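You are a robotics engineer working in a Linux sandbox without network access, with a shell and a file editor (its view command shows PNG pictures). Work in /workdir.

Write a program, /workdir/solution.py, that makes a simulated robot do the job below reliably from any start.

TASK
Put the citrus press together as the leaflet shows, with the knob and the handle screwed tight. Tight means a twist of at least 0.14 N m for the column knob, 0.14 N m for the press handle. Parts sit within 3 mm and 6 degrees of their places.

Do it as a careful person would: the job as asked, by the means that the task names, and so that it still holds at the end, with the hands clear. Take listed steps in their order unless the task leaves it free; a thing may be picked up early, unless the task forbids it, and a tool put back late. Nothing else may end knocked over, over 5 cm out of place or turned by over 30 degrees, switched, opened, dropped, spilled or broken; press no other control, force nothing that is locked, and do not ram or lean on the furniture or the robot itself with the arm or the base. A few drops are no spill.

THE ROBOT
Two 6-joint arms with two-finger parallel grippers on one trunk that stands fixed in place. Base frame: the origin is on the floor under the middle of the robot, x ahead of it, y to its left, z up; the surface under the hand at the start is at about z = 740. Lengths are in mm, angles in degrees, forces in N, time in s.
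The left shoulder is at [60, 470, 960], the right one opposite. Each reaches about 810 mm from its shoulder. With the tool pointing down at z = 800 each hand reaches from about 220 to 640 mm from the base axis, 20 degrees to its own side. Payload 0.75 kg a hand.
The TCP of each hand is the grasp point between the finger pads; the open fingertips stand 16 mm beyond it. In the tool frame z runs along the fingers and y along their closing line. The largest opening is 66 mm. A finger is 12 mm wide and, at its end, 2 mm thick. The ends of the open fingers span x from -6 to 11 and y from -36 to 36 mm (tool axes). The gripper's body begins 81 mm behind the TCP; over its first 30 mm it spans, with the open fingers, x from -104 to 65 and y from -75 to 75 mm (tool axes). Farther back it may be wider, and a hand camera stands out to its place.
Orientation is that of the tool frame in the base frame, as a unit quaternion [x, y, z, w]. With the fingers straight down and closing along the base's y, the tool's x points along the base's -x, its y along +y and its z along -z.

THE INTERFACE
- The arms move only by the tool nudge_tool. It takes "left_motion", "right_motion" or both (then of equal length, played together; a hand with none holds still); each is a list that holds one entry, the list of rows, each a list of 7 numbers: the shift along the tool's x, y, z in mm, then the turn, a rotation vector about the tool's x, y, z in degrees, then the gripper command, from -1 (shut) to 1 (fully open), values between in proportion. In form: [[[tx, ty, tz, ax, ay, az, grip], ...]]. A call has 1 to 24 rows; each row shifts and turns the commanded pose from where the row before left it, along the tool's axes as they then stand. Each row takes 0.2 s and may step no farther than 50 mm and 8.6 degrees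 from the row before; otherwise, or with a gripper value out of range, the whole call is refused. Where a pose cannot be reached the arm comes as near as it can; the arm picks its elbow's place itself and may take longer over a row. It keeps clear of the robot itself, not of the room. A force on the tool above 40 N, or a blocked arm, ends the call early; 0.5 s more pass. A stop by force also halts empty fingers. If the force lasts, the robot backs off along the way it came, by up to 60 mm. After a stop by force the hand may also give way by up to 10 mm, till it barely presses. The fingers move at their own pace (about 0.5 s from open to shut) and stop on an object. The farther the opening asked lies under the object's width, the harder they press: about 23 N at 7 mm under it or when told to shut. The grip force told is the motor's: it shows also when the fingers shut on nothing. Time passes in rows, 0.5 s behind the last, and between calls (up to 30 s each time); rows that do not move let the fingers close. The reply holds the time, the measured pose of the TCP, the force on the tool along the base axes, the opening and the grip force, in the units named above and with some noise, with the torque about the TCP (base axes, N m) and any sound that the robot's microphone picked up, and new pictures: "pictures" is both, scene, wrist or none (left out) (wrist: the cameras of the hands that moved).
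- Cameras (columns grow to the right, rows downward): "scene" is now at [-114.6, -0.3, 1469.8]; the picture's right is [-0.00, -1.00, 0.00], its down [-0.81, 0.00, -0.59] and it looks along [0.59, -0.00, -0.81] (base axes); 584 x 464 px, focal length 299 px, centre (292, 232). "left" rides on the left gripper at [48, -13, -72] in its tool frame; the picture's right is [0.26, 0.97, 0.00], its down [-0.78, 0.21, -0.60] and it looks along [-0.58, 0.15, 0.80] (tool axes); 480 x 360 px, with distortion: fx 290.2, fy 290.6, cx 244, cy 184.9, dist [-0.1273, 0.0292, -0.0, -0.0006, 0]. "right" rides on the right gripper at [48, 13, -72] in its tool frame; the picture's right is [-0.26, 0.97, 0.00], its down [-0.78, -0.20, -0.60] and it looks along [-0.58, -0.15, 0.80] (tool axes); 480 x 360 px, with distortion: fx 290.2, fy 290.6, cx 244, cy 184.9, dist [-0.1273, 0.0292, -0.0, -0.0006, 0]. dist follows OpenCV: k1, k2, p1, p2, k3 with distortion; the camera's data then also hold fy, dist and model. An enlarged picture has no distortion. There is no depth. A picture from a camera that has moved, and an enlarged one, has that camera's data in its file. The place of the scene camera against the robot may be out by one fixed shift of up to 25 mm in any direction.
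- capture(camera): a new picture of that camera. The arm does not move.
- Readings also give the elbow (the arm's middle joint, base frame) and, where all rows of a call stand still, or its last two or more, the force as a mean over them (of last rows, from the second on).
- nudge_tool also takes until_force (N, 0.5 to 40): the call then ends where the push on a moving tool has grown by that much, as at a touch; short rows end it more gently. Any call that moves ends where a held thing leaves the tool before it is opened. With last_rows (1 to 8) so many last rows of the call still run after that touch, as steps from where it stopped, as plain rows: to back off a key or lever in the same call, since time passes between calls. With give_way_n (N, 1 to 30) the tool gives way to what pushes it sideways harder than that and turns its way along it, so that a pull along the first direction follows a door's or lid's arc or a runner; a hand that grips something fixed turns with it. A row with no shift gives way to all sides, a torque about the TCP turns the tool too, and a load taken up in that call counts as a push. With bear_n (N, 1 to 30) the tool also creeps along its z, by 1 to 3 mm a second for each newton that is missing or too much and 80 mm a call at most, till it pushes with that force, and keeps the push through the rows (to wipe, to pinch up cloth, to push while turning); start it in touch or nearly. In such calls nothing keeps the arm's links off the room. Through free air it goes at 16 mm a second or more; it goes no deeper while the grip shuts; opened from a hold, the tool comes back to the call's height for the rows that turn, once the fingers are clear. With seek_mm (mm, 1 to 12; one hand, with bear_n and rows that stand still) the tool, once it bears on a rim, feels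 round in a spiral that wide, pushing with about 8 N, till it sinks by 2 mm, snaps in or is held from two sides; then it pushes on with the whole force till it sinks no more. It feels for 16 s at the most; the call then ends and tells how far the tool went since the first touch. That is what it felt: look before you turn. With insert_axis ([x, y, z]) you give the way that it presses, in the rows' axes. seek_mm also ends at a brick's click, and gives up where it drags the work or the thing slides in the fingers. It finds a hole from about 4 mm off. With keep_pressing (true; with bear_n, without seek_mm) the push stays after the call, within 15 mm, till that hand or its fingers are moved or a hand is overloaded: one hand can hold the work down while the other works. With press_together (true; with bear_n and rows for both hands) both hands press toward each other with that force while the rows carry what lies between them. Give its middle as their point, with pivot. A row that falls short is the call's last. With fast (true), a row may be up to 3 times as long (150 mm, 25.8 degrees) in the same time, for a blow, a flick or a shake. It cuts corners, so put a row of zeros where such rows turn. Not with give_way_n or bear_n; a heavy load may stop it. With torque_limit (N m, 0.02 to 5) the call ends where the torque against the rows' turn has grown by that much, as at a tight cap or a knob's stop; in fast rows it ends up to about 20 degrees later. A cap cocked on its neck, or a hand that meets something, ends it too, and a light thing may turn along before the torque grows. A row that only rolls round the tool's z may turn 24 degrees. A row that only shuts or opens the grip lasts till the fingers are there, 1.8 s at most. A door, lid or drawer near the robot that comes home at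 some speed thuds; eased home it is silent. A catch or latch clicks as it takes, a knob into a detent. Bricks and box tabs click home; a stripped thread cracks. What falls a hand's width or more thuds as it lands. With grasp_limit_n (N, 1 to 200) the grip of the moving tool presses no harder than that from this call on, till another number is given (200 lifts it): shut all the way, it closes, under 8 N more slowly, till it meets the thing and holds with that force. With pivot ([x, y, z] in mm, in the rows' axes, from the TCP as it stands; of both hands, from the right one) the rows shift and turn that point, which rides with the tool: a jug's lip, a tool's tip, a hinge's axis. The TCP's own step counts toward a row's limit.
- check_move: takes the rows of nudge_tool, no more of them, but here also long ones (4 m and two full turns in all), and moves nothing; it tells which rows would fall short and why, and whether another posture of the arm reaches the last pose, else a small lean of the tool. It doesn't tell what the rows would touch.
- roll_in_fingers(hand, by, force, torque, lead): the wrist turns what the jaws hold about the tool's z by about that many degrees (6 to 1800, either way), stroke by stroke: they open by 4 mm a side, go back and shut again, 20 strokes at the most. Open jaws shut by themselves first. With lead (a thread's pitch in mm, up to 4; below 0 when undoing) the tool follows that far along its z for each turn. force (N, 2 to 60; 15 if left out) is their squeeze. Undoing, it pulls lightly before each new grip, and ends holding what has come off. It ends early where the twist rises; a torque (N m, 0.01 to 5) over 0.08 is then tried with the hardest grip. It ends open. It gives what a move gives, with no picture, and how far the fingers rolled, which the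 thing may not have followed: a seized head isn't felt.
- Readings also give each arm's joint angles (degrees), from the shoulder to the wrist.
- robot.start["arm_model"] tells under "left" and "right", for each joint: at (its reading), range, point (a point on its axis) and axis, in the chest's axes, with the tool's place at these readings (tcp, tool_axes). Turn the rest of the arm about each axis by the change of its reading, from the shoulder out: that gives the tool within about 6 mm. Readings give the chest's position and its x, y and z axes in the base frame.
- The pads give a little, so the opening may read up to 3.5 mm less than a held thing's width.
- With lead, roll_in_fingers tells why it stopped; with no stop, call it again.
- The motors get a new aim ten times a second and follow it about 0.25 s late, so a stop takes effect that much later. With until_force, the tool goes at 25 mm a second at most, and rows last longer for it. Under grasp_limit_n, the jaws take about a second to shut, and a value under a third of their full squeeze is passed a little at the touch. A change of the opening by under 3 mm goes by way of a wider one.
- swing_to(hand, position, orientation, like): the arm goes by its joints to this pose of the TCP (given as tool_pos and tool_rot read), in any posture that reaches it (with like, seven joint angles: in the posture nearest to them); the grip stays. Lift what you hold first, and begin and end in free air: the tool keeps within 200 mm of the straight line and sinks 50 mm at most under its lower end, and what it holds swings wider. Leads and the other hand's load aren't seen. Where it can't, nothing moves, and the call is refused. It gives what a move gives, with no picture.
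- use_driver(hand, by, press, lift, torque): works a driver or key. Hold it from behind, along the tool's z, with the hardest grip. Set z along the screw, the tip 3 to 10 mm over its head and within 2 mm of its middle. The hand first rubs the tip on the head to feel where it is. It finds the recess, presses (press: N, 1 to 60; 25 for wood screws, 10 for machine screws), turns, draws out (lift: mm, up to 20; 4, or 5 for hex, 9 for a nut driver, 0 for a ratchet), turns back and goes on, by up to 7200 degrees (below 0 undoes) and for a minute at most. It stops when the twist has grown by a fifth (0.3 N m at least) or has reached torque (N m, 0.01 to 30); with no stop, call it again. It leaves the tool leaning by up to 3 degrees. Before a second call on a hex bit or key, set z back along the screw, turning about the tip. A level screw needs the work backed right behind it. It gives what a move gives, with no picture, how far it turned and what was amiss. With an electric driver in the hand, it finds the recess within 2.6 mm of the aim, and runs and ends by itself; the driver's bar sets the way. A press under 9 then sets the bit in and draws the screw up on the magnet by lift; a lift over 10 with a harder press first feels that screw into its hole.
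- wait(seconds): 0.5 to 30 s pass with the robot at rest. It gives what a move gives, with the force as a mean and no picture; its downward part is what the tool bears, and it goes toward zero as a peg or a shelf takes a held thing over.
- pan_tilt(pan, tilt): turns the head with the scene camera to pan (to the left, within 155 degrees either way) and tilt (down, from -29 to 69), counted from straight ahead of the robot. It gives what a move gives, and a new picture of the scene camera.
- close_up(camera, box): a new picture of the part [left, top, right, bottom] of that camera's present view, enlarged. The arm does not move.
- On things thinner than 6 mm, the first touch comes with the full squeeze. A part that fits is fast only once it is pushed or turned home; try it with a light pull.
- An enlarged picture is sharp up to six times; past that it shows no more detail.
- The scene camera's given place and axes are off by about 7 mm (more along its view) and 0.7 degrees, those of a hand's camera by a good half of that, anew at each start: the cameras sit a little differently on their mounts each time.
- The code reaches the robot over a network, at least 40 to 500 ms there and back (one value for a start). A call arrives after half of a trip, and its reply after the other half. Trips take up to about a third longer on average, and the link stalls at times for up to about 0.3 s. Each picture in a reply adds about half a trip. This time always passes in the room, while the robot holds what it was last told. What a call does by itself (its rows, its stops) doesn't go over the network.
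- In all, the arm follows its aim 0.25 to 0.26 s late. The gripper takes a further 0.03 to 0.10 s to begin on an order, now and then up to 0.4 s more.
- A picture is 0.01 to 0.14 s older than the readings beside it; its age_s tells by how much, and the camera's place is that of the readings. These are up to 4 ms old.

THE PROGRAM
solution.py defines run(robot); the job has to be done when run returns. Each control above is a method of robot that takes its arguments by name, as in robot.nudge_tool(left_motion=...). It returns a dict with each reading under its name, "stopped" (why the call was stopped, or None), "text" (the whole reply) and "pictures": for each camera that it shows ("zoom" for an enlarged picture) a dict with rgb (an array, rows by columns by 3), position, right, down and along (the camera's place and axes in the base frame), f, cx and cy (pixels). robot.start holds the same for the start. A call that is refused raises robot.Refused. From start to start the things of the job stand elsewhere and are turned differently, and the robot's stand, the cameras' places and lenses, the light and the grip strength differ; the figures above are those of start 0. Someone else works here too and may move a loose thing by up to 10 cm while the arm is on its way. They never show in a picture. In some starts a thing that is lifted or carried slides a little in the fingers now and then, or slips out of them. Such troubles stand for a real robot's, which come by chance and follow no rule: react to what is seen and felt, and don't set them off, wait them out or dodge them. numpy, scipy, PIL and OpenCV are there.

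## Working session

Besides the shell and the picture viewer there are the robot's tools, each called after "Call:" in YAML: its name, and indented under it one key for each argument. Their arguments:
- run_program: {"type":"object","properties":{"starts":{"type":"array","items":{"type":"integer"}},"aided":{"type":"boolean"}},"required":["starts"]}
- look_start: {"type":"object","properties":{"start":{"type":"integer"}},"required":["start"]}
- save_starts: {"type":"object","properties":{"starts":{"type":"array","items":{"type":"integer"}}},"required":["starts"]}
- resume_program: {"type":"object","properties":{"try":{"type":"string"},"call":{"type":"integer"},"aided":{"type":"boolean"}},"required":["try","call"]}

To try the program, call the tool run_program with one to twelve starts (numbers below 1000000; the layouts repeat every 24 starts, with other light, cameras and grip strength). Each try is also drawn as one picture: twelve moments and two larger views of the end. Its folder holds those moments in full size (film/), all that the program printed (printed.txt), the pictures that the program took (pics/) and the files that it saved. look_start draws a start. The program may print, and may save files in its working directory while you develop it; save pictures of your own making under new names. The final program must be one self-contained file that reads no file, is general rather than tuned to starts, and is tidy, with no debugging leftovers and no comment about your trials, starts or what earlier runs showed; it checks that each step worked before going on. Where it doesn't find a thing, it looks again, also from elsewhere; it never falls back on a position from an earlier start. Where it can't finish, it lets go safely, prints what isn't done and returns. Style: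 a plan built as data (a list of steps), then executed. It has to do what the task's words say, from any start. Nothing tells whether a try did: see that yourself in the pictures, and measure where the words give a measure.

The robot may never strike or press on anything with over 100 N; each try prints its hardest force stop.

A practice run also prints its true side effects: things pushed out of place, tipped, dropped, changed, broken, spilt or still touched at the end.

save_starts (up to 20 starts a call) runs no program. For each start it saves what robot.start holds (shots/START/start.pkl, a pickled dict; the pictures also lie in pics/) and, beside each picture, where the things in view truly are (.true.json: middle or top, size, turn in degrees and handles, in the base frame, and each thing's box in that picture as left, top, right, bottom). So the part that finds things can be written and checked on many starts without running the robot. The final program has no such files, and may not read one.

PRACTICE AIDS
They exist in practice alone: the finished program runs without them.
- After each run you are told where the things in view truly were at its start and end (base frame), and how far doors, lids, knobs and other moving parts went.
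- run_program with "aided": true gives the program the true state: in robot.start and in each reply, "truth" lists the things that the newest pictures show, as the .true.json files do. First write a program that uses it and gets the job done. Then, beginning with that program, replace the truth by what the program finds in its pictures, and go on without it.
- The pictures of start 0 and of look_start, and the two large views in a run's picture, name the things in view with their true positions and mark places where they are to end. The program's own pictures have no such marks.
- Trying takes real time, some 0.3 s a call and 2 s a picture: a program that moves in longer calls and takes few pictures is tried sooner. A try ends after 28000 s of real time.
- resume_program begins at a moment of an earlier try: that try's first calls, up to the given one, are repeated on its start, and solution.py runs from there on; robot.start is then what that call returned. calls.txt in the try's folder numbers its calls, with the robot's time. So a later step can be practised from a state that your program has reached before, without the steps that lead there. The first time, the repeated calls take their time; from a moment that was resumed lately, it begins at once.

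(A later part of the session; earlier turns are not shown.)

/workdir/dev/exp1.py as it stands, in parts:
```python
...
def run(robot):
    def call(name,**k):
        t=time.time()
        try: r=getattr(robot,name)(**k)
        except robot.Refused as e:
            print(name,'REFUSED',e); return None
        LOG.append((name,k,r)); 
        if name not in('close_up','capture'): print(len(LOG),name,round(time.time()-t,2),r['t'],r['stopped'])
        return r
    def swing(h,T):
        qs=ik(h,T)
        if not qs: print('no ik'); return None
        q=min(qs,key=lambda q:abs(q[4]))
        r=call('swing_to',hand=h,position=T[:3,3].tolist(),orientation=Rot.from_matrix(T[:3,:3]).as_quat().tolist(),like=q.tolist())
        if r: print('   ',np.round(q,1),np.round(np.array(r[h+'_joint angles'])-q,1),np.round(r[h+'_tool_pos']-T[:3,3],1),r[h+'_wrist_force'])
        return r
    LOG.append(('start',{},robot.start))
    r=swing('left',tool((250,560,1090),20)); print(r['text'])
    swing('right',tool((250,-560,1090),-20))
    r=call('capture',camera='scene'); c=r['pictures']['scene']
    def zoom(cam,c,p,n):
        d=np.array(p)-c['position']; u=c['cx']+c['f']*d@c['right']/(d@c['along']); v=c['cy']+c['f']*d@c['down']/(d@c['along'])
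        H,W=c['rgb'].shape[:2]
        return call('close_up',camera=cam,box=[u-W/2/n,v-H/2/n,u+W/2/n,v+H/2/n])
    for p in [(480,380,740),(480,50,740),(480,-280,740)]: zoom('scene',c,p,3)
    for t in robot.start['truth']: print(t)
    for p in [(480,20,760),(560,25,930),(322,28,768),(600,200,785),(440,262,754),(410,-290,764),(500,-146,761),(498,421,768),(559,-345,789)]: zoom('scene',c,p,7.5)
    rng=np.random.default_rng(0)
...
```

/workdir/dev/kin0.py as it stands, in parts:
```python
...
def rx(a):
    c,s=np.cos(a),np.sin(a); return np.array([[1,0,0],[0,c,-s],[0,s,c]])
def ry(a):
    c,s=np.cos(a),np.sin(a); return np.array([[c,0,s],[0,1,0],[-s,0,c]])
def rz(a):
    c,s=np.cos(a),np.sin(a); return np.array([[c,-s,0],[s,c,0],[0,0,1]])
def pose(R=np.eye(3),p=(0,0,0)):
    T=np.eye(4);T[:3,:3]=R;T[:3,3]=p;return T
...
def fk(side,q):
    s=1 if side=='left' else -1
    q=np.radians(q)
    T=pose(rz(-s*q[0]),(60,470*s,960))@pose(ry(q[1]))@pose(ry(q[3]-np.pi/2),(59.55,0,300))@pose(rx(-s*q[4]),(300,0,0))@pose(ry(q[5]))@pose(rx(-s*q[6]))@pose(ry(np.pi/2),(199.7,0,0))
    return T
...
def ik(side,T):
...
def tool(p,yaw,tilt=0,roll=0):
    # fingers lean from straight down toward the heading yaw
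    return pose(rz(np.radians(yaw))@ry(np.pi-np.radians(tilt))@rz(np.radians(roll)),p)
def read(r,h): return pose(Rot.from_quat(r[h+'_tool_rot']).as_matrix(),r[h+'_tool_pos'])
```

View /workdir/tmp/a.png

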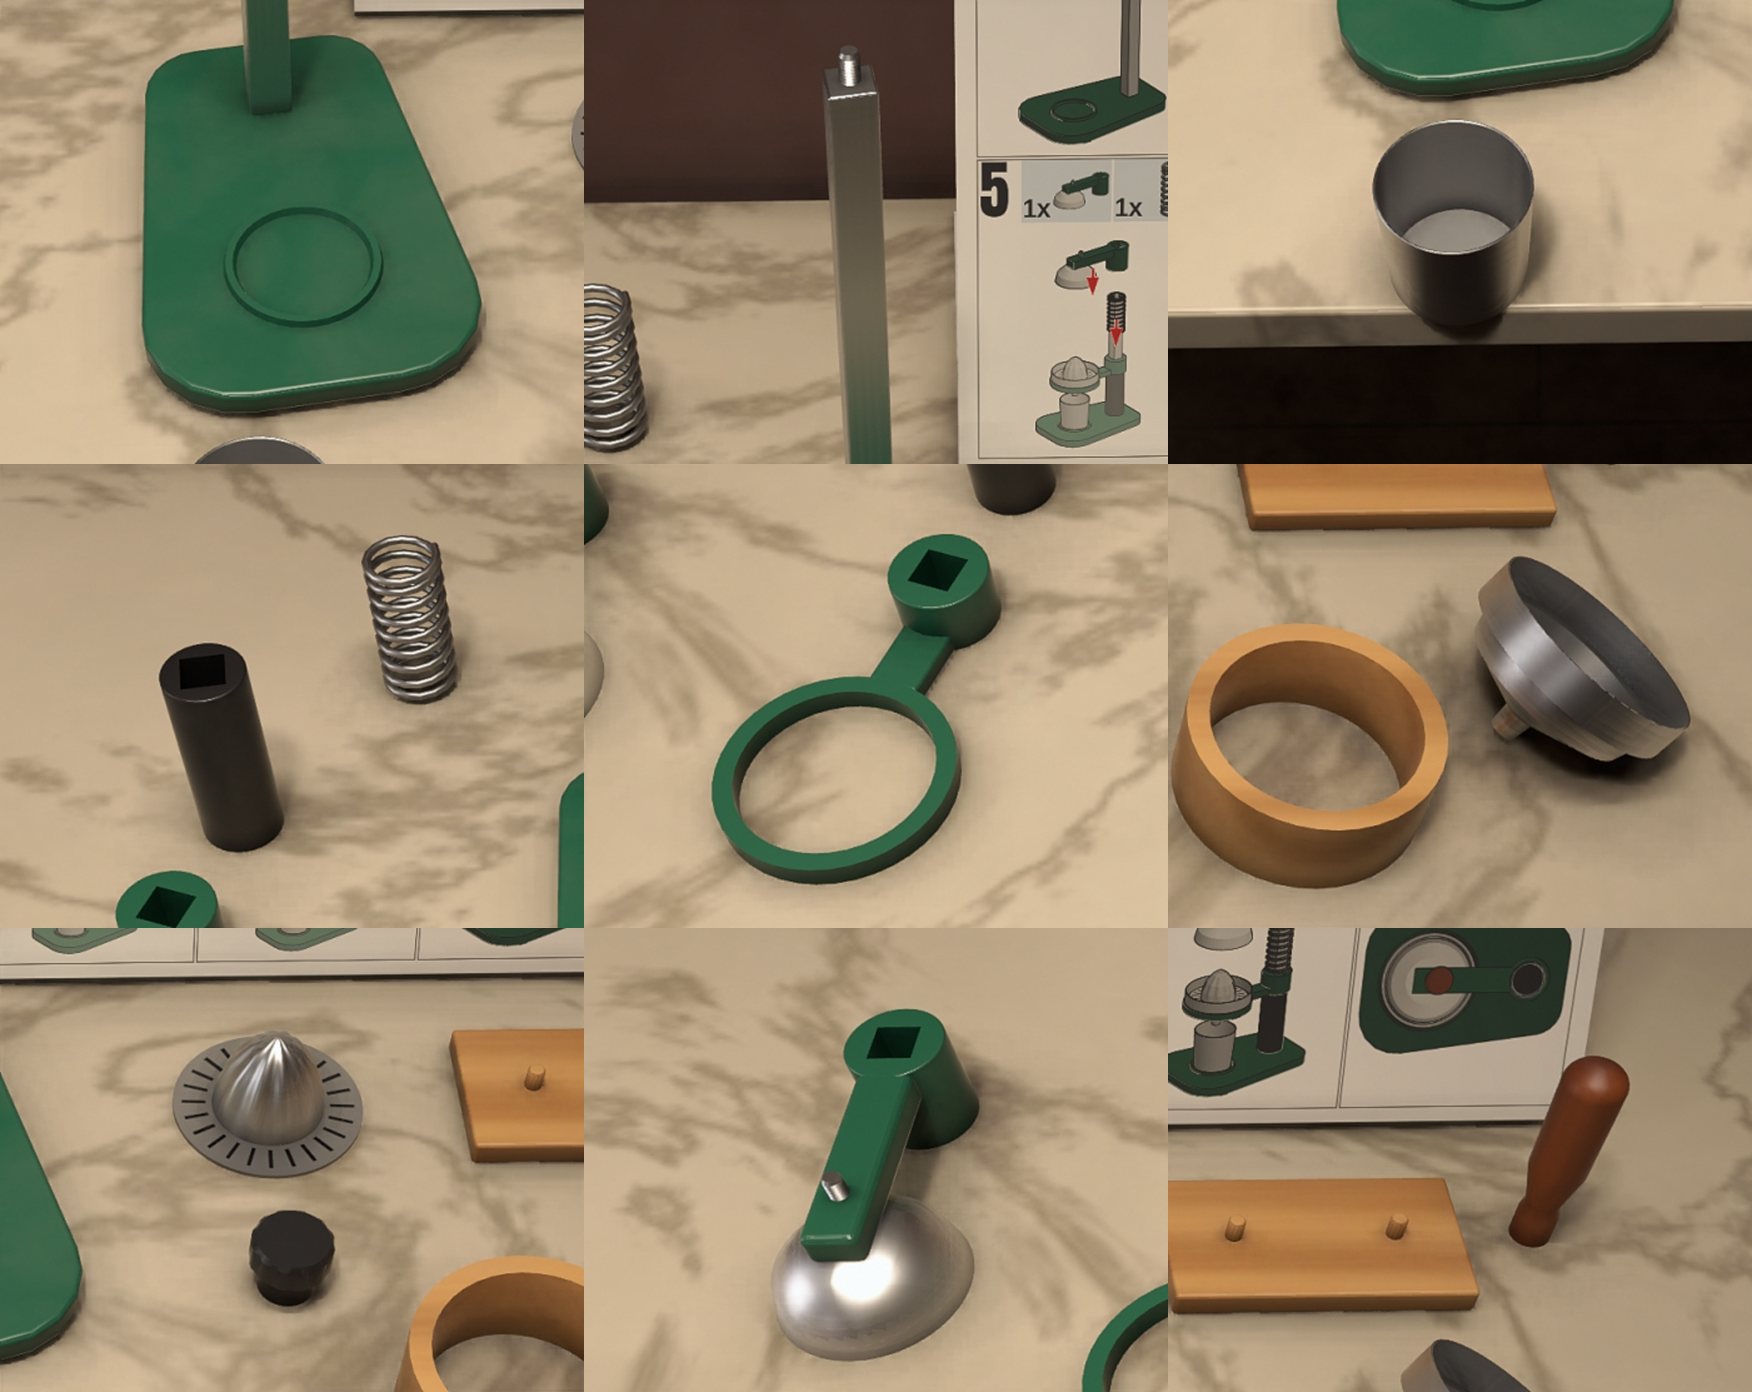

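View /workdir/tmp/b.png

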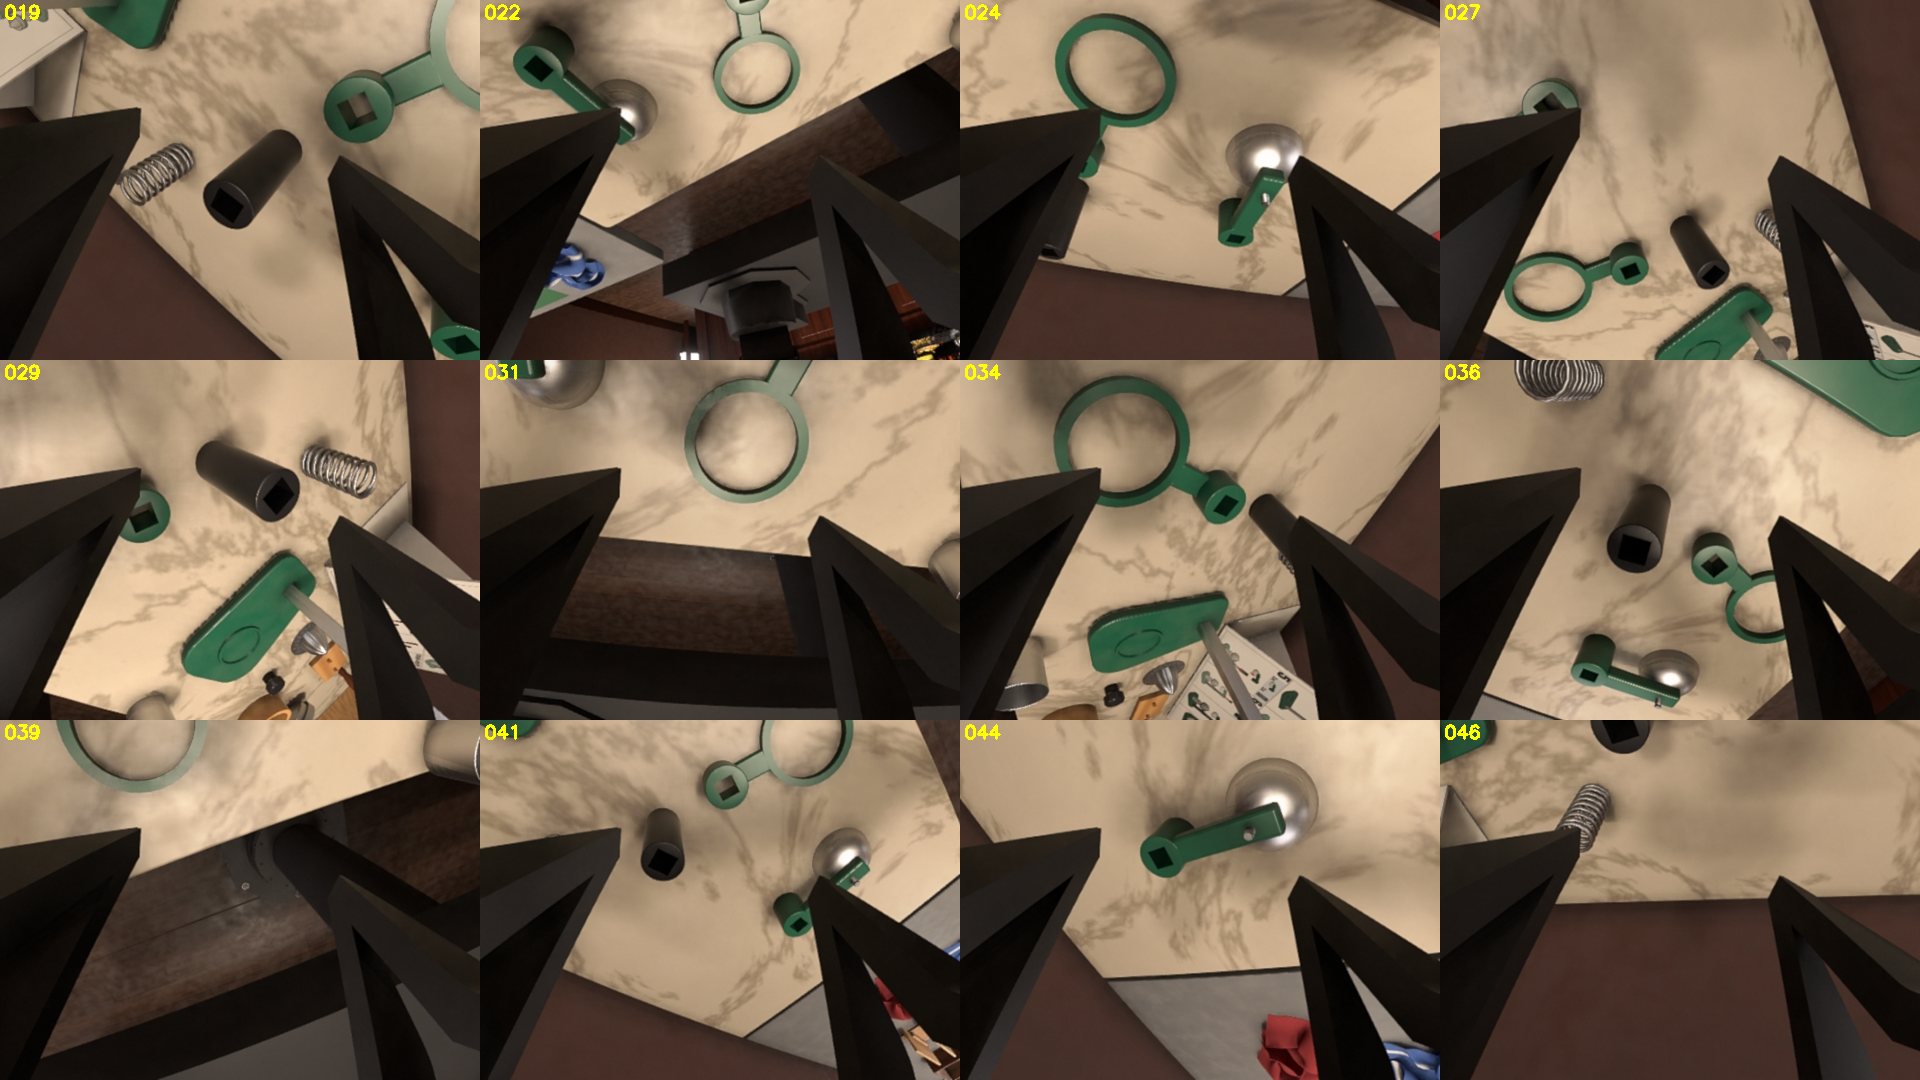

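```bash
cd /workdir; cat > dev/reg0.py <<'E'
import numpy as np, cv2, pickle, sys
sys.path.insert(0,'/workdir/dev')
from kin0 import *
from scipy.optimize import least_squares
np.set_printoptions(precision=2,suppress=True,linewidth=170)
def ortho_n(R):
    u,_,v=np.linalg.svd(R); return u@v
class View:
    def __init__(s,p):
        s.rgb=p['rgb']; s.T=pose(ortho_n(np.array([p['right'],p['down'],p['along']]).T),p['position'])
        s.f=np.array([p['f'],p.get('fy',p['f'])]); s.c=np.array([p['cx'],p['cy']]); s.dist=np.array(p.get('dist',np.zeros(5)),float)
    def cam(s,P):
        z=np.maximum(P[...,2:],1e-3); x=P[...,:2]/z
        if s.dist.any():
            r2=np.minimum((x*x).sum(-1,keepdims=True),2.0); k1,k2,p1,p2,_=s.dist
            xy=x[...,:1]*x[...,1:]
            x=x*(1+k1*r2+k2*r2*r2)+np.concatenate([2*p1*xy+p2*(r2+2*x[...,:1]**2),p1*(r2+2*x[...,1:]**2)+2*p2*xy],-1)
        return x*s.f+s.c+OFF
    def project(s,P,T=None):
        T=s.T if T is None else T
        return s.cam((np.asarray(P,float)-T[:3,3])@T[:3,:3])
    def rays(s,uv,T=None):
        T=s.T if T is None else T
        x=(np.asarray(uv,float)-s.c-OFF)/s.f
        if s.dist.any():
            x=cv2.undistortPointsIter(x.reshape(-1,1,2),np.eye(3),s.dist,None,None,(3,20,1e-8)).reshape(x.shape)
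        return np.concatenate([x,np.ones_like(x[...,:1])],-1)@T[:3,:3].T
    def plane(s,uv,z=740,T=None):
        T=s.T if T is None else T
        d=s.rays(uv,T); return T[:3,3]+d*((z-T[2,3])/d[...,2:])
OFF=-0.5
X0,Y0,RES=200,-650,1.5
GX,GY=np.meshgrid(np.arange(X0,820,RES),np.arange(Y0,750,RES),indexing='ij')
G=np.stack([GX,GY,np.full_like(GX,740)],-1)
def ortho(v,T=None):
    T=v.T if T is None else T
    uv=v.project(G,T).astype(np.float32)
    im=cv2.remap(v.rgb,uv[...,0],uv[...,1],cv2.INTER_LINEAR).astype(np.float32)
    H,W=v.rgb.shape[:2]
    ok=(uv[...,0]>1)&(uv[...,0]<W-2)&(uv[...,1]>1)&(uv[...,1]<H-2)&((G-T[:3,3])@T[:3,2]>20)
    return im,ok
def veins(im,ok):
    L=np.log(im+4); g=L.mean(-1)
    ch=np.stack([L[...,0]-L[...,1],L[...,1]-L[...,2]],-1)
    br=ok&(g>np.percentile(g[ok],70))
    c0=np.median(ch[br],0); g0=np.median(g[br])
    m=ok&(np.abs(ch-c0).max(-1)<0.16)&(g>g0-0.65)
    m=cv2.erode(m.astype(np.uint8),np.ones((5,5),np.uint8)).astype(np.float32)
    bl=lambda a,s:cv2.GaussianBlur(a*m,(0,0),s)/(cv2.GaussianBlur(m,(0,0),s)+1e-6)
    h=(bl(g,1.0)-bl(g,5))*m
    return np.clip(h,-.08,.08).astype(np.float32),m
def match(h,m,H,M,half,rad,step):
    out=[]
    for i in range(half+rad,h.shape[0]-half-rad,step):
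        for j in range(half+rad,h.shape[1]-half-rad,step):
            if not m[i,j]: continue
            a=h[i-half:i+half+1,j-half:j+half+1]; am=m[i-half:i+half+1,j-half:j+half+1]
            if am.mean()<.6 or a.std()<.004: continue
            B=H[i-half-rad:i+half+rad+1,j-half-rad:j+half+rad+1]
            c=cv2.matchTemplate(B,a,cv2.TM_CCORR)/np.sqrt((cv2.matchTemplate(B*B,am,cv2.TM_CCORR).clip(0)+1e-3)*(a*a).sum())
            k=np.unravel_index(c.argmax(),c.shape)
            if c[k]<.5 or min(k)==0 or max(k)==2*rad: continue
            w=c[k[0]-1:k[0]+2,k[1]-1:k[1]+2]
            g=np.array([w[2,1]-w[0,1],w[1,2]-w[1,0]])/2
            A=-np.array([[w[2,1]+w[0,1]-2*w[1,1],(w[2,2]+w[0,0]-w[0,2]-w[2,0])/4],[0,w[1,2]+w[1,0]-2*w[1,1]]]);A[1,0]=A[0,1]
            if np.linalg.eigvalsh(A)[0]<.01: continue
            d=np.array(k)-rad+np.linalg.solve(A,g)
            out.append([i,j,i+d[0],j+d[1],c[k]])
    return np.array(out).reshape(-1,5)
def tab(ij): return np.c_[X0+ij[:,0]*RES,Y0+ij[:,1]*RES,np.full(len(ij),740)]
def exp(d): return pose(Rot.from_rotvec(np.radians(d[3:])).as_matrix(),d[:3])
def log(T): return np.r_[T[:3,3],np.degrees(Rot.from_matrix(T[:3,:3]).as_rotvec())]
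def register(v,H,M,T):
    for half,rad,step,tol in ((20,40,12,4),(14,8,10,1.5),(12,3,10,.8)):
        h,m=veins(*ortho(v,T))
        c=match(h,m,H,M,half,rad,step)
        if len(c)<10: return None
        _,inl=cv2.findHomography(c[:,:2],c[:,2:4],cv2.RANSAC,tol)
        c=c[inl.ravel()>0]
        if len(c)<8: return None
        uv=v.project(tab(c[:,:2]),T); P=tab(c[:,2:4])
        r=least_squares(lambda d:(v.plane(uv,740,T@exp(d))-P)[:,:2].ravel(),np.zeros(6),loss='soft_l1',f_scale=.4)
        T=T@exp(r.x)
    return T,uv,P,np.sqrt(np.mean(r.fun**2))
if __name__=='__main__':
    LOG=pickle.load(open(sys.argv[1],'rb'))
    Z=[View(r['pictures']['zoom']) for n,k,r in LOG if n=='close_up'][:3]
    im=np.zeros(G.shape,np.float32); ok=np.zeros(G.shape[:2],bool)
    for v in Z:
        a,b=ortho(v); im[b&~ok]=a[b&~ok]; ok|=b
    H,M=veins(im,ok)
    cv2.imwrite('tmp/a.png',np.vstack([im[::-1,::-1,::-1],np.repeat((128+H*1500)[::-1,::-1,None],3,2)]))
    D=[]
    for i,(n,k,r) in enumerate(LOG):
        if n=='capture' and k['camera']!='scene':
            h=k['camera']; v=View(r['pictures'][h]); o=register(v,H,M,v.T)
            if o is None: print(i,'fail'); continue
            T,uv,P,e=o
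            print(i,h,len(uv),round(e,2),T[:3,3]-v.T[:3,3],np.degrees(Rot.from_matrix(T[:3,:3]@v.T[:3,:3].T).as_rotvec()))
            D.append((h,LOG[i-1][2],v,T,uv,P))
    pickle.dump((Z,D),open('tmp/D.pkl','wb'))
E
time python3 dev/reg0.py runs/004_start0/log.pkl
```

```text
17 left 163 0.4 [-2.66  3.91 -7.82] [ 0.45 -1.46 -1.99]
19 left 181 0.53 [-4.84 -1.77 -8.17] [-1.07 -0.05 -2.42]
21 left 295 0.53 [-2.12  5.05 -5.71] [ 0.2  -0.06 -2.95]
23 left 245 0.9 [-3.97 -2.91 -8.89] [ 0.6  -0.76 -2.5 ]
25 left 280 0.79 [-1.35 -3.06 -5.31] [ 1.12 -1.31 -1.92]
27 left 96 0.3 [-5.71 -2.45 -5.47] [-0.33 -1.05 -2.63]
29 left 296 0.54 [ 3.23 -0.82 -7.  ] [ 0.78 -0.31 -2.69]
31 left 288 0.76 [-4.79  0.65 -9.32] [ 0.2  -0.41 -2.39]
33 left 35 0.28 [ -8.19   3.24 -11.45] [-0.51  0.33 -2.34]
35 left 400 0.8 [-1.37  4.76 -7.38] [-0.61  0.64 -2.5 ]
37 left 348 0.58 [-5.58  1.61 -5.89] [ 0.49 -0.17 -2.49]
39 left 156 0.7 [-0.65  4.12 -7.25] [ 0.27 -0.22 -2.48]
41 left 240 0.83 [-4.69 -5.34 -5.87] [ 0.89 -1.27 -2.35]
43 left 128 0.56 [ 1.86  1.96 -9.96] [ 0.92 -0.51 -2.4 ]
45 left 93 0.3 [-4.48 -2.83 -6.24] [-0.93 -1.03 -2.48]
47 left 66 0.41 [-4.83 -2.48 -5.32] [ 0.16 -1.19 -2.34]
49 left 50 0.4 [ -5.67  -2.48 -10.09] [ 0.66 -0.28 -2.57]
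51 left 170 0.37 [-2.67  0.5  -9.7 ] [-0.45  0.64 -2.55]
53 left 302 0.75 [-1.88 -0.94 -9.38] [-0.53 -0.71 -2.46]
55 left 226 0.65 [  0.03  -2.46 -10.11] [ 0.12 -0.7  -2.68]
57 left 118 0.51 [-4.96 -4.55 -5.37] [ 0.73 -1.95 -1.87]
59 left 85 0.42 [ 0.33 -1.49 -8.62] [-0.43 -0.78 -2.58]
62 right 270 0.72 [ 4.34 -0.61 -5.46] [2.45 2.06 0.99]
64 right 153 0.43 [ 7.54 -4.46 -7.91] [ 1.64  1.27 -0.33]
66 right 195 0.46 [ 8.11  0.71 -3.07] [2.29 1.81 0.61]
68 right 250 0.89 [ 8.36 -3.34 -3.92] [ 2.78 -0.42 -0.21]
70 right 89 0.41 [  6.19  -0.63 -10.01] [3.6  0.92 0.26]
72 right 68 0.49 [ 4.95  0.2  -7.55] [3.69 1.82 0.51]
74 right 125 0.6 [ 5.44  0.28 -2.98] [2.82 1.48 0.33]
76 right 47 0.21 [ 3.52 -0.07 -2.76] [ 3.35  0.66 -0.28]
78 right 102 0.53 [14.38 -3.53 -2.12] [ 2.43  0.93 -0.75]
80 right 41 0.3 [-4.07 -6.83 -4.66] [ 3.83 -1.27 -0.95]
82 right 258 0.63 [ 8.06 -0.14 -4.91] [2.   1.9  0.07]
84 right 83 0.44 [ 6.15  0.1  -7.24] [ 3.23  0.54 -0.57]
86 right 117 0.67 [ 4.4  -1.11 -8.05] [ 3.47 -0.36 -0.18]
88 right 135 0.59 [-0.13  1.63 -2.74] [3.03 1.07 1.3 ]
90 right 276 0.7 [  7.2   -1.19 -11.25] [2.98 1.33 0.38]
92 right 134 0.57 [ 4.47 -0.5  -4.43] [3.28 1.5  0.69]
94 right 185 0.6 [10.48 -2.45  0.66] [ 1.11  0.7  -1.43]
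96 right 182 0.43 [ 9.97  1.74 -2.8 ] [2.27 0.68 0.15]
98 right 211 0.59 [10.82 -1.84 -9.3 ] [3.08 0.47 0.26]
100 right 94 0.5 [  5.47   0.86 -10.15] [3.48 0.52 0.02]
102 right 124 0.52 [ 6.93 -2.92 -5.19] [2.32 0.87 0.14]
104 right 252 0.71 [  6.4    2.27 -10.82] [3.58 0.03 0.53][ WARN:0@2.141] global loadsave.cpp:1063 imwrite_ Unsupported depth image for selected encoder is fallbacked to CV_8U.

real	2m52.969s
user	2m47.724s
sys	0m5.157s
```

View /workdir/tmp/a.png

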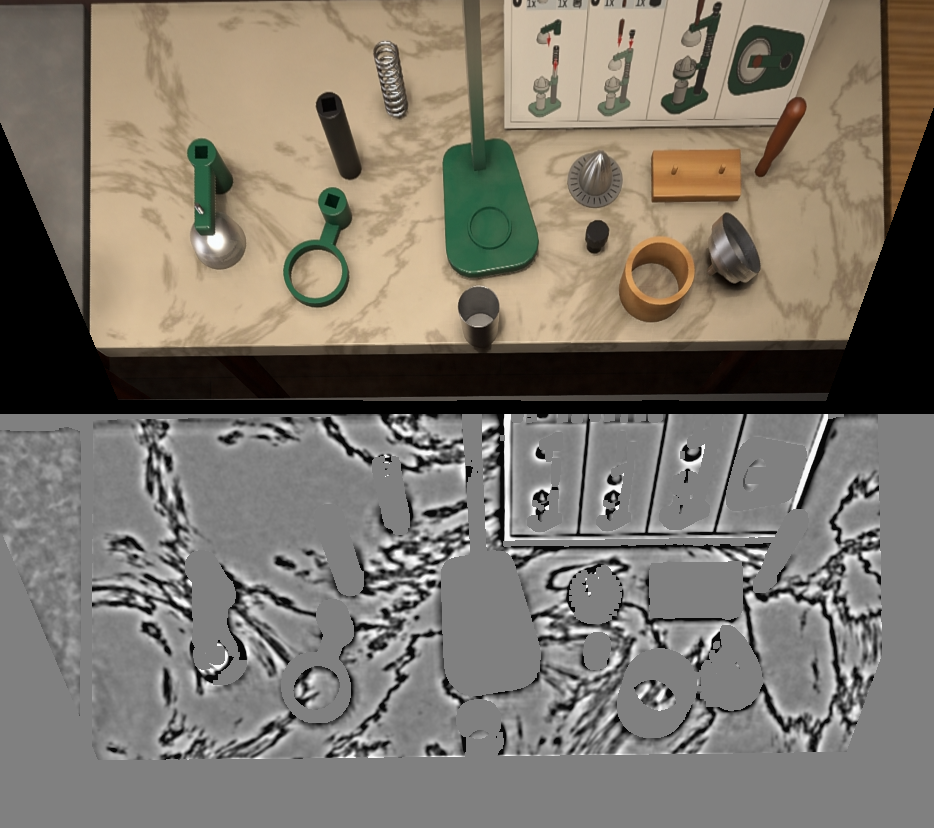

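```bash
cd /workdir; cat > dev/ba0.py <<'E'
from reg0 import *
import reg0
from scipy.sparse import lil_matrix
Z,D=pickle.load(open('tmp/D.pkl','rb'))
S0=Z[0].T
def toplane(P,Ts):
    d=(P-S0[:3,3])@S0[:3,:3]@Ts[:3,:3].T
    return Ts[:3,3]+d*((740-Ts[2,3])/d[:,2:])
def scene(x): 
    T=S0.copy(); T[:3,:3]=Rot.from_rotvec(np.radians([x[0],x[1],0])).as_matrix()@T[:3,:3]; return T
def run(extra):
    ng=6
    def res(x):
        Ts=scene(x); out=[]
        for i,(h,r,v,T,uv,P) in enumerate(D):
            Ti=T@exp(x[ng+6*i:ng+6+6*i]); Q=toplane(P,Ts)
            p=v.project(Q,Ti)
            if extra: p=v.c+(p-v.c)*(1+x[2]/100)+x[3:5]
            dist=np.linalg.norm(Q-Ti[:3,3],axis=1)[:,None]
            out.append(((p-uv)*dist/290).ravel())
        out.append(x[2:6]*1e-2)
        return np.concatenate(out)
    n=sum(2*len(d[4]) for d in D)+4; J=lil_matrix((n,ng+6*len(D)),dtype=int); J[:,:ng]=1; k=0
    for i,d in enumerate(D): J[k:k+2*len(d[4]),ng+6*i:ng+6*i+6]=1; k+=2*len(d[4])
    x=np.zeros(ng+6*len(D))
    from scipy.optimize._numdiff import approx_derivative
    for it in range(8):
        r=res(x); A=approx_derivative(res,x,sparsity=J,method='2-point',abs_step=1e-3).toarray()
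        w=1/(1+(r/.3)**2)
        Hs=(A.T*w)@A; x-=np.linalg.solve(Hs,(A.T*w)@r)
    print(x[:ng],np.median(np.abs(r))*1.48, np.sqrt(np.diag(np.linalg.inv(Hs)))[:6]*.3)
    return x,np.linalg.inv(Hs),Hs
run(True)
x,C,Hs=run(False)
out=[]
for i,(h,r,v,T,uv,P) in enumerate(D):
    Ti=T@exp(x[6+6*i:12+6*i])
    I=Hs[6+6*i:12+6*i,6+6*i:12+6*i]/.09
    print(h,len(uv),Ti[:3,3]-v.T[:3,3],np.degrees(Rot.from_matrix(Ti[:3,:3]@v.T[:3,:3].T).as_rotvec()),np.sqrt(np.diag(np.linalg.inv(I))))
    out.append((h,r,v,Ti,I))
pickle.dump((scene(x),out),open('tmp/B.pkl','wb'))
E
cd dev; sed -i 's#tmp/#/workdir/tmp/#g' ba0.py; time python3 -c "
import reg0,__main__; __main__.View=reg0.View
exec(open('ba0.py').read())" | head -30
```

```text
[ 0.36 -0.72  0.09 -0.15 -0.17  0.  ] 0.2049707513881628 [ 0.01  0.    0.03  0.05  0.09 30.  ]
[ 0.36 -0.72  0.    0.    0.    0.  ] 0.20639678931347802 [ 0.01  0.   30.   30.   30.   30.  ]
left 163 [12.27 10.43 -5.08] [ 0.78 -1.87 -1.94] [0.16 0.16 0.1  0.03 0.03 0.02]
left 181 [10.91  5.18 -1.81] [-1.11 -0.48 -2.59] [0.23 0.2  0.07 0.03 0.03 0.01]
left 295 [11.13 11.89 -3.92] [ 0.52 -0.38 -2.73] [0.09 0.07 0.05 0.01 0.01 0.01]
left 245 [17.35  7.81 -0.82] [ 0.97 -0.52 -2.64] [0.11 0.11 0.06 0.02 0.02 0.01]
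left 280 [16.85  7.14  0.47] [ 1.35 -1.27 -2.21] [0.07 0.06 0.05 0.01 0.01 0.01]
left 96 [12.55  5.09 -2.98] [-0.29 -0.52 -2.78] [0.3  0.39 0.14 0.09 0.06 0.02]
left 296 [16.21  9.4  -1.41] [ 1.08 -0.34 -2.71] [0.08 0.09 0.05 0.01 0.01 0.01]
left 288 [11.66  6.4  -2.67] [ 0.02 -0.89 -2.68] [0.09 0.1  0.06 0.02 0.01 0.01]
left 35 [ 9.44  9.48 -9.25] [-0.34  1.16 -2.56] [0.97 1.89 0.95 0.49 0.24 0.1 ]
left 400 [11.45 11.18 -2.36] [-0.59 -0.08 -2.82] [0.1  0.06 0.04 0.01 0.01 0.01]
left 348 [ 9.06 10.65 -3.99] [ 0.76 -0.78 -2.55] [0.1  0.08 0.06 0.01 0.02 0.01]
left 156 [15.2  12.9  -3.32] [ 0.5  -0.85 -2.7 ] [0.19 0.23 0.07 0.04 0.02 0.01]
left 240 [12.07  4.59 -1.12] [ 0.75 -1.43 -2.28] [0.16 0.17 0.04 0.03 0.02 0.01]
left 128 [19.95  8.58 -0.69] [ 1.54 -0.45 -2.63] [0.3  0.25 0.11 0.04 0.05 0.01]
left 93 [13.57  5.47 -4.  ] [-1.01 -0.46 -2.57] [0.43 0.4  0.21 0.09 0.08 0.04]
left 66 [11.15  5.44 -2.61] [ 0.23 -0.85 -2.55] [0.32 0.41 0.17 0.11 0.06 0.03]
left 50 [ 8.6   5.86 -3.83] [ 0.28 -0.53 -2.66] [1.1  0.73 0.66 0.17 0.25 0.13]
left 170 [ 9.14  6.27 -3.24] [-0.57 -0.04 -2.72] [0.32 0.19 0.12 0.03 0.05 0.03]
left 302 [16.71  7.33 -3.21] [-0.27 -0.53 -2.77] [0.13 0.07 0.06 0.01 0.02 0.01]
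left 226 [16.74  8.81 -1.89] [ 0.62 -0.67 -2.66] [0.11 0.15 0.06 0.02 0.02 0.01]
left 118 [10.09  4.06 -1.36] [ 0.53 -1.9  -1.97] [0.49 0.5  0.15 0.09 0.09 0.02]
left 85 [15.49  6.39 -4.2 ] [-0.28 -0.52 -2.67] [0.26 0.15 0.2  0.04 0.05 0.03]
right 270 [18.37  1.32  0.23] [2.93 1.86 0.71] [0.13 0.15 0.07 0.02 0.02 0.01]
right 153 [19.81 -3.52 -1.04] [ 2.53  0.93 -0.53] [0.26 0.35 0.14 0.06 0.05 0.02]
right 195 [17.3   1.38 -1.09] [2.67 1.1  0.48] [0.18 0.2  0.1  0.03 0.03 0.01]
right 250 [20.72 -1.99 -1.53] [ 2.8  -0.62 -0.5 ] [0.08 0.09 0.06 0.01 0.01 0.01]
right 89 [15.5   2.75 -4.66] [ 3.13  0.46 -0.18] [0.34 0.48 0.32 0.08 0.06 0.04]
right 68 [17.15  0.76 -5.36] [3.99 1.57 0.06] [0.51 0.56 0.23 0.12 0.09 0.04]
real	0m6.239s
user	0m7.581s
sys	0m1.200s
```

```bash
cd /workdir/dev; cat > fit0.py <<'E'
from reg0 import *
import reg0,__main__; __main__.View=reg0.View
Ts,B=pickle.load(open('/workdir/tmp/B.pkl','rb'))
def frames(side,q):
    s=1 if side=='left' else -1
    q=np.radians(q); F=[]
    T=pose(rz(-s*q[0]),(60,470*s,960)); F.append((T,-s*T[:3,2]))
    T=T@pose(ry(q[1])); F.append((T,T[:3,1]))
    T=T@pose(ry(q[3]-np.pi/2),(59.55,0,300)); F.append((T,T[:3,1]))
    T=T@pose(rx(-s*q[4]),(300,0,0)); F.append((T,-s*T[:3,0]))
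    T=T@pose(ry(q[5])); F.append((T,T[:3,1]))
    T=T@pose(rx(-s*q[6])); F.append((T,-s*T[:3,0]))
    return F
MASS=[(1,.7926,(20.7,0,226.5)),(2,.3222,(105.7,0,0)),(3,.4148,(-48.7,6.8,0)),(4,.1154,(46.7,0,10.6)),(5,.2517,(109,0,4)),(5,.4216,(94,0,34)),(5,.1726,(150,0,5))]
def grav(side,q):
    F=frames(side,q); t=np.zeros(6)
    for l,m,c in MASS:
        p=F[l][0][:3,:3]@c+F[l][0][:3,3]
        for j in range(l+1): t[j]+=np.cross((p-F[j][0][:3,3])/1000,[0,0,-9.81*m])@F[j][1]
    return t
J6=[0,1,3,4,5,6]
if __name__=='__main__':
  C={h:np.linalg.inv(read(r,h))@v.T for h,r,v,T,I in B}
  for h in C:
    L=[log(np.linalg.inv(read(r,hh))@v.T) for hh,r,v,T,I in B if hh==h]; print(np.mean(L,0),np.std(L,0)); C[h]=exp(np.mean(L,0))
  Q=[]
  for h,r,v,T,I in B:
    q=min(ik(h,v.T@np.linalg.inv(C[h])),key=lambda q:np.abs(q-r[h+'_joint angles']).sum()); Q.append((q,grav(h,q)))
  def fit(comp,back,show=False):
    def res(x):
        out=[]
        for (h,r,v,T,I),(q,t) in zip(B,Q):
            p=x[4:][:24] if h=='left' else x[28:]
            q=q.copy(); q[J6]+=p[:6]+comp*p[12:18]*t+back*p[18:24]*np.tanh(t/.02)
            P=fk(h,q)@C[h]@exp(p[6:12])
            T=T.copy(); T[:3,3]=(T[:3,3]-[400,0,740])*(1+x[3]/100)+[400,0,740]
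            T=exp([x[0],x[1],0,0,0,x[2]])@T
            e=log(np.linalg.inv(T)@P); W=np.linalg.cholesky(np.linalg.inv(4*np.linalg.inv(I)+np.diag([.3]*3+[.05]*3)**2)).T
            out.append(W@e); E.append(e)
        return np.r_[np.concatenate(out),x*.2]
    E=[]; r=least_squares(res,np.zeros(52)); E=[]; res(r.x); E=np.array(E)
    print('comp',comp,'back',back,'cost',r.cost,'std',E.std(0),'W',r.x[:4])
    for p in (r.x[4:28],r.x[28:]): print('  off',p[:6],'cam',p[6:12],'\n  comp',p[12:18],'back',p[18:])
    if show:
        for e,(q,t) in zip(E,Q): print(e,t)
  fit(0,0);fit(1,0);fit(1,1,True)
E
time python3 fit0.py
```

```text
[ 48.49 -12.9  -71.85 -31.18 -24.    72.42] [0.36 0.44 0.28 0.07 0.1  0.13]
[ 48.18  12.62 -72.42 -25.71 -33.4  100.77] [0.5  0.5  0.33 0.15 0.11 0.12]
comp 0 back 0 cost 154.53977965213195 std [1.28 1.13 0.68 0.27 0.25 0.06] W [-14.82  -1.58  -0.49  -0.86]
  off [-0.06 -0.25  0.62  0.01 -0.91 -2.58] cam [ 2.12 -2.19  3.88 -0.01 -0.38  0.62] 
  comp [ 0. -0.  0.  0.  0. -0.] back [-0. -0.  0. -0.  0.  0.]
  off [-1.09 -0.42  0.56  3.26 -0.79 -0.91] cam [-0.25 -2.81  4.93 -0.18 -0.06 -0.91] 
  comp [0. 0. 0. 0. 0. 0.] back [0. 0. 0. 0. 0. 0.]
comp 1 back 0 cost 145.0988774707109 std [1.29 1.13 0.69 0.27 0.25 0.06] W [-15.18  -1.53  -0.5   -0.88]
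  off [-0.02 -0.37  0.63  0.01 -0.92 -2.56] cam [ 2.12 -2.24  3.97  0.   -0.38  0.61] 
  comp [-0.    0.01  0.01 -0.12 -0.06  0.38] back [-0. -0. -0. -0. -0.  0.]
  off [-1.07 -0.6   0.39  3.26 -0.81 -0.88] cam [-0.24 -2.89  5.18 -0.19 -0.07 -0.89] 
  comp [ 0.    0.01  0.07  0.14  0.07 -0.19] back [0. 0. 0. 0. 0. 0.]
comp 1 back 1 cost 143.05922419096368 std [1.29 1.13 0.7  0.27 0.25 0.06] W [-15.17  -1.52  -0.5   -0.88]
  off [-0.03 -0.19  0.31  0.01 -0.92 -2.57] cam [ 2.12 -2.25  3.96  0.01 -0.38  0.6 ] 
  comp [ 0.    0.01  0.02  0.03 -0.12  0.35] back [-0.   -0.19  0.31 -0.03  0.02  0.  ]
  off [-1.07 -0.29  0.2   3.27 -0.82 -0.88] cam [-0.25 -2.87  5.14 -0.19 -0.07 -0.89] 
  comp [-0.    0.01  0.07  0.34  0.1  -1.59] back [ 0.   -0.29  0.2  -0.03 -0.01  0.07]
[-0.22 -0.34  0.1   0.02  0.01 -0.04] [ 0.    7.72  4.07 -0.15  0.36  0.08]
[-0.73 -0.01 -0.32 -0.04  0.05 -0.03] [ 0.    9.38  3.77  0.01 -0.37 -0.03]
[ 0.32 -0.46 -0.42  0.02 -0.09 -0.02] [ 0.    4.12  3.76  0.19  0.3  -0.  ]
[-0.24 -0.51 -0.19  0.09 -0.06 -0.03] [ 0.    8.17  4.35 -0.02  0.28 -0.04]
[ 0.29 -0.16  0.44 -0.   -0.03  0.01] [ 0.    7.03  4.   -0.11  0.47 -0.08]
[ 0.35  0.07  0.12  0.01 -0.01 -0.06] [ 0.    6.39  3.63 -0.02 -0.12 -0.  ]
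[-0.37  0.04  0.12 -0.08 -0.04 -0.01] [ 0.    4.84  3.67  0.1   0.38 -0.07]
[-0.54 -0.69 -0.25 -0.03  0.07  0.  ] [ 0.   10.01  4.22  0.07  0.03  0.01]
[ 6.24  2.81 -2.64  0.45 -1.29 -0.28] [ 0.    4.8   3.51 -0.17 -0.01 -0.03]
[-0.61  0.69 -0.    0.1   0.04 -0.06] [ 0.    9.94  3.98  0.19 -0.09 -0.03]
[ 0.35 -0.28  0.19 -0.1  -0.    0.03] [0.   5.53 4.06 0.12 0.36 0.04]
[0.09 0.46 0.59 0.07 0.1  0.01] [0.   9.32 4.56 0.03 0.38 0.  ]
[-0.64  0.15  0.08 -0.01 -0.01 -0.03] [ 0.    7.1   4.18 -0.14  0.16 -0.02]
[ 1.76  0.89  0.24  0.12 -0.2  -0.09] [ 0.    9.59  4.66  0.26  0.43 -0.09]
[-0.11  0.06  0.09 -0.03  0.05  0.01] [ 0.    6.94  3.59 -0.17 -0.31  0.02]
[ 1.3  -0.74  0.11 -0.29 -0.21  0.13] [ 0.    3.98  3.35  0.02  0.06 -0.01]
[ 0.86  0.91  0.01  0.23 -0.09 -0.01] [0.   4.02 3.4  0.09 0.02 0.01]
[-0.17  0.61 -0.38  0.03  0.05  0.08] [ 0.    7.27  3.88  0.16 -0.25 -0.01]
[ 0.02 -0.1  -0.21  0.02  0.01 -0.02] [ 0.    7.71  4.11 -0.12 -0.02  0.  ]
[-0.43  0.   -0.15  0.11 -0.01  0.02] [ 0.    6.61  3.97 -0.09  0.24 -0.04]
[ 0.28  0.19 -0.    0.06  0.01  0.02] [ 0.    4.52  4.04 -0.22  0.14 -0.02]
[-0.25  0.63 -0.02 -0.14 -0.04  0.04] [ 0.    5.61  3.59 -0.11  0.01  0.  ]
[-0.16 -0.8   0.07 -0.06 -0.02 -0.08] [ 0.    8.57  4.17  0.16 -0.01  0.01]
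[ 0.54 -1.41  0.62 -0.36  0.03  0.06] [0.   6.1  3.83 0.24 0.27 0.08]
[ 0.4  -0.37 -0.08 -0.01 -0.03 -0.07] [ 0.    7.32  4.2   0.03  0.06 -0.  ]
[-0.93  0.24 -0.45  0.05  0.09  0.01] [ 0.    4.48  4.14 -0.21  0.27 -0.03]
[ 0.66 -1.55  0.3  -0.24 -0.1  -0.11] [ 0.    4.38  3.92 -0.11  0.02 -0.01]
[-0.87  1.39  0.68  0.27  0.11 -0.01] [ 0.    8.12  3.83 -0.14 -0.27  0.02]
[ 0.02 -0.35 -0.19 -0.02 -0.02 -0.01] [ 0.    7.44  4.08 -0.15  0.04 -0.02]
[-0.05  0.29 -0.78 -0.04 -0.08 -0.05] [ 0.    6.74  3.41  0.04 -0.33 -0.03]
[-0.26 -0.16 -0.17  0.    0.1   0.08] [ 0.    4.19  3.8  -0.15  0.18  0.01]
[ 4.93 -5.88 -3.03 -1.57 -1.03 -0.08] [ 0.    5.86  3.63 -0.13  0.11 -0.02]
[-0.3  -0.49  0.53 -0.09 -0.03 -0.  ] [0.   6.72 4.17 0.13 0.18 0.03]
[ 0.56 -0.17  0.09  0.12 -0.01 -0.03] [ 0.    4.51  3.56 -0.2   0.05 -0.03]
[-0.94  0.11 -1.11  0.03  0.06  0.03] [ 0.    6.4   3.97 -0.17  0.11 -0.03]
[ 0.22 -0.68 -0.17 -0.09 -0.08 -0.05] [ 0.    8.74  4.07  0.01 -0.11  0.  ]
[0.48 0.04 0.39 0.09 0.09 0.03] [ 0.    5.58  4.16  0.05  0.25 -0.04]
[-0.2  -0.08 -0.06  0.01 -0.01  0.01] [ 0.    7.46  4.03  0.03 -0.08  0.01]
[-0.24 -0.31  0.75 -0.2  -0.05 -0.03] [ 0.    4.53  3.55 -0.07  0.41  0.08]
[ 0.8   0.52 -0.14  0.04 -0.05 -0.01] [ 0.    6.14  4.35 -0.1   0.28  0.01]
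[0.15 0.53 0.3  0.08 0.03 0.06] [ 0.    4.12  4.21 -0.1   0.4  -0.05]
[ 0.23 -0.31  0.34 -0.02 -0.05 -0.04] [ 0.    4.75  3.85 -0.1   0.02 -0.01]
[-0.09  0.32 -0.04  0.07 -0.11  0.01] [ 0.    5.86  4.2   0.11  0.38 -0.06]
[ 0.7   0.44 -0.21 -0.03 -0.05 -0.03] [ 0.    6.17  4.01 -0.19 -0.08  0.02]
real	0m21.519s
user	0m23.240s
sys	0m0.735s
```

```bash
cd /workdir/dev; cat > obs0.py <<'E'
from reg0 import *
import reg0,__main__; __main__.View=reg0.View
Ts,B=pickle.load(open('/workdir/tmp/B.pkl','rb'))
h='left'; v=[b[2] for b in B if b[0]==h][0]; C=exp(np.array([48.49,-12.9,-71.85,-31.18,-24.,72.42]))
fing=cv2.erode((np.max([b[2].rgb.max(-1) for b in B if b[0]==h],0)>110).astype(np.uint8),np.ones((21,21)))
J6=[0,1,3,4,5,6]
P=np.array([(x,y,740) for x in range(310,700,25) for y in range(-150,480,25)],float)
def cam(q,x):
    q=q.copy(); q[J6]+=x[:6]; return exp(np.r_[x[12:15],0,0,0])@fk(h,q)@C@exp(x[6:12])
def jac(q):
    T=cam(q,np.zeros(15)); return np.array([log(np.linalg.inv(T)@cam(q,np.eye(15)[i]*.01))*100 for i in range(15)]).T
def info(q):
    T=fk(h,q)@C; uv=v.project(P,T); z=(P-T[:3,3])@T[:3,2]
    ok=(z>50)&(uv>12).all(1)&(uv<[468,348]).all(1)&(np.linalg.norm(P-T[:3,3],axis=1)<500)
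    ok[ok]=fing[uv[ok,1].astype(int),uv[ok,0].astype(int)]>0
    if ok.sum()<90: return None
    A=np.array([(v.plane(uv[ok],740,T@exp(np.eye(6)[i]*.01))-P[ok])[:,:2].ravel()*100 for i in range(6)]).T
    Cv=np.linalg.inv(A.T@A)*.6**2+np.diag([.3]*3+[.04]*3)**2
    J=jac(q); return J.T@np.linalg.inv(Cv)@J,ok.sum()
rng=np.random.default_rng(0); cand=[]
while len(cand)<700:
    p=np.round([rng.uniform(280,460),rng.uniform(270,400),rng.uniform(900,1020)],-1)
    par=(p,*np.round([rng.uniform(-110,70),rng.uniform(0,60),rng.uniform(-170,170)],-1))
    T=tool(*par); qs=[q for q in ik(h,T) if q[5]>20 and abs(q[4])<100 and abs(q[6])<160 and q[3]<140 and q[1]>-40]
    if not qs: continue
    i=info(qs[0])
    if i: cand.append((par,qs[0],*i))
work=[]
while len(work)<60:
    T=tool((rng.uniform(350,600),rng.uniform(-50,400),rng.uniform(770,1050)),rng.uniform(-90,30),rng.uniform(0,75),rng.choice([0,180])); qs=[q for q in ik(h,T) if abs(q[4])<100]
    if qs:
        q=qs[0]; T=fk(h,q); f=lambda x:cam(q,x)@np.linalg.inv(C)
        work.append(np.array([log(np.linalg.inv(T)@f(np.eye(15)[i]*.01))*100 for i in range(15)]).T)
W=np.array(work); prior=np.diag(1/np.array([2]*6+[3]*3+[.5]*3+[20]*3)**2)
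def cost(S):
    Cv=np.linalg.inv(prior+sum(cand[k][2] for k in S)); return np.sqrt(np.einsum('wij,jk,wik->',W[:,:3],Cv,W[:,:3])/len(W))
for n in (4,5,6,8):
    S=list(range(n))
    for it in range(3):
        for j in range(n): S[j]=min(range(len(cand)),key=lambda k:cost(S[:j]+[k]+S[j+1:]))
    print(n,cost(S))
    if n==6:
      for k in sorted(S,key=lambda k:cand[k][1][6]): print(cand[k][0],cand[k][1],cand[k][3])
E
time python3 obs0.py
```

```text
4 0.5508894172856572
5 0.47110959156951066
6 0.43311692984613376
(array([460., 280., 920.]), np.float64(-0.0), np.float64(20.0), np.float64(160.0)) [  29.8    10.81    0.    106.11  -13.59   46.36 -122.24] 160
(array([440., 270., 920.]), np.float64(70.0), np.float64(30.0), np.float64(-130.0)) [  40.35   24.19    0.     88.61  -28.44   79.9  -111.39] 109
(array([420., 280., 910.]), np.float64(-100.0), np.float64(50.0), np.float64(-40.0)) [  5.81  18.87   0.   109.51  54.81  69.19 -83.24] 130
(array([320., 320., 910.]), np.float64(30.0), np.float64(50.0), np.float64(90.0)) [ 60.62  -0.28   0.   138.   -60.2   61.97  40.34] 172
(array([440., 280., 910.]), np.float64(-30.0), np.float64(10.0), np.float64(-60.0)) [ 26.26  12.24   0.   104.27   0.81  53.52  55.84] 137
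(array([ 360.,  370., 1000.]), np.float64(-50.0), np.float64(50.0), np.float64(-150.0)) [ -4.87 -24.08   0.   139.73  58.18  47.5   60.15] 201
8 0.3667332702012408
real	0m15.949s
user	0m14.915s
sys	0m0.926s
```

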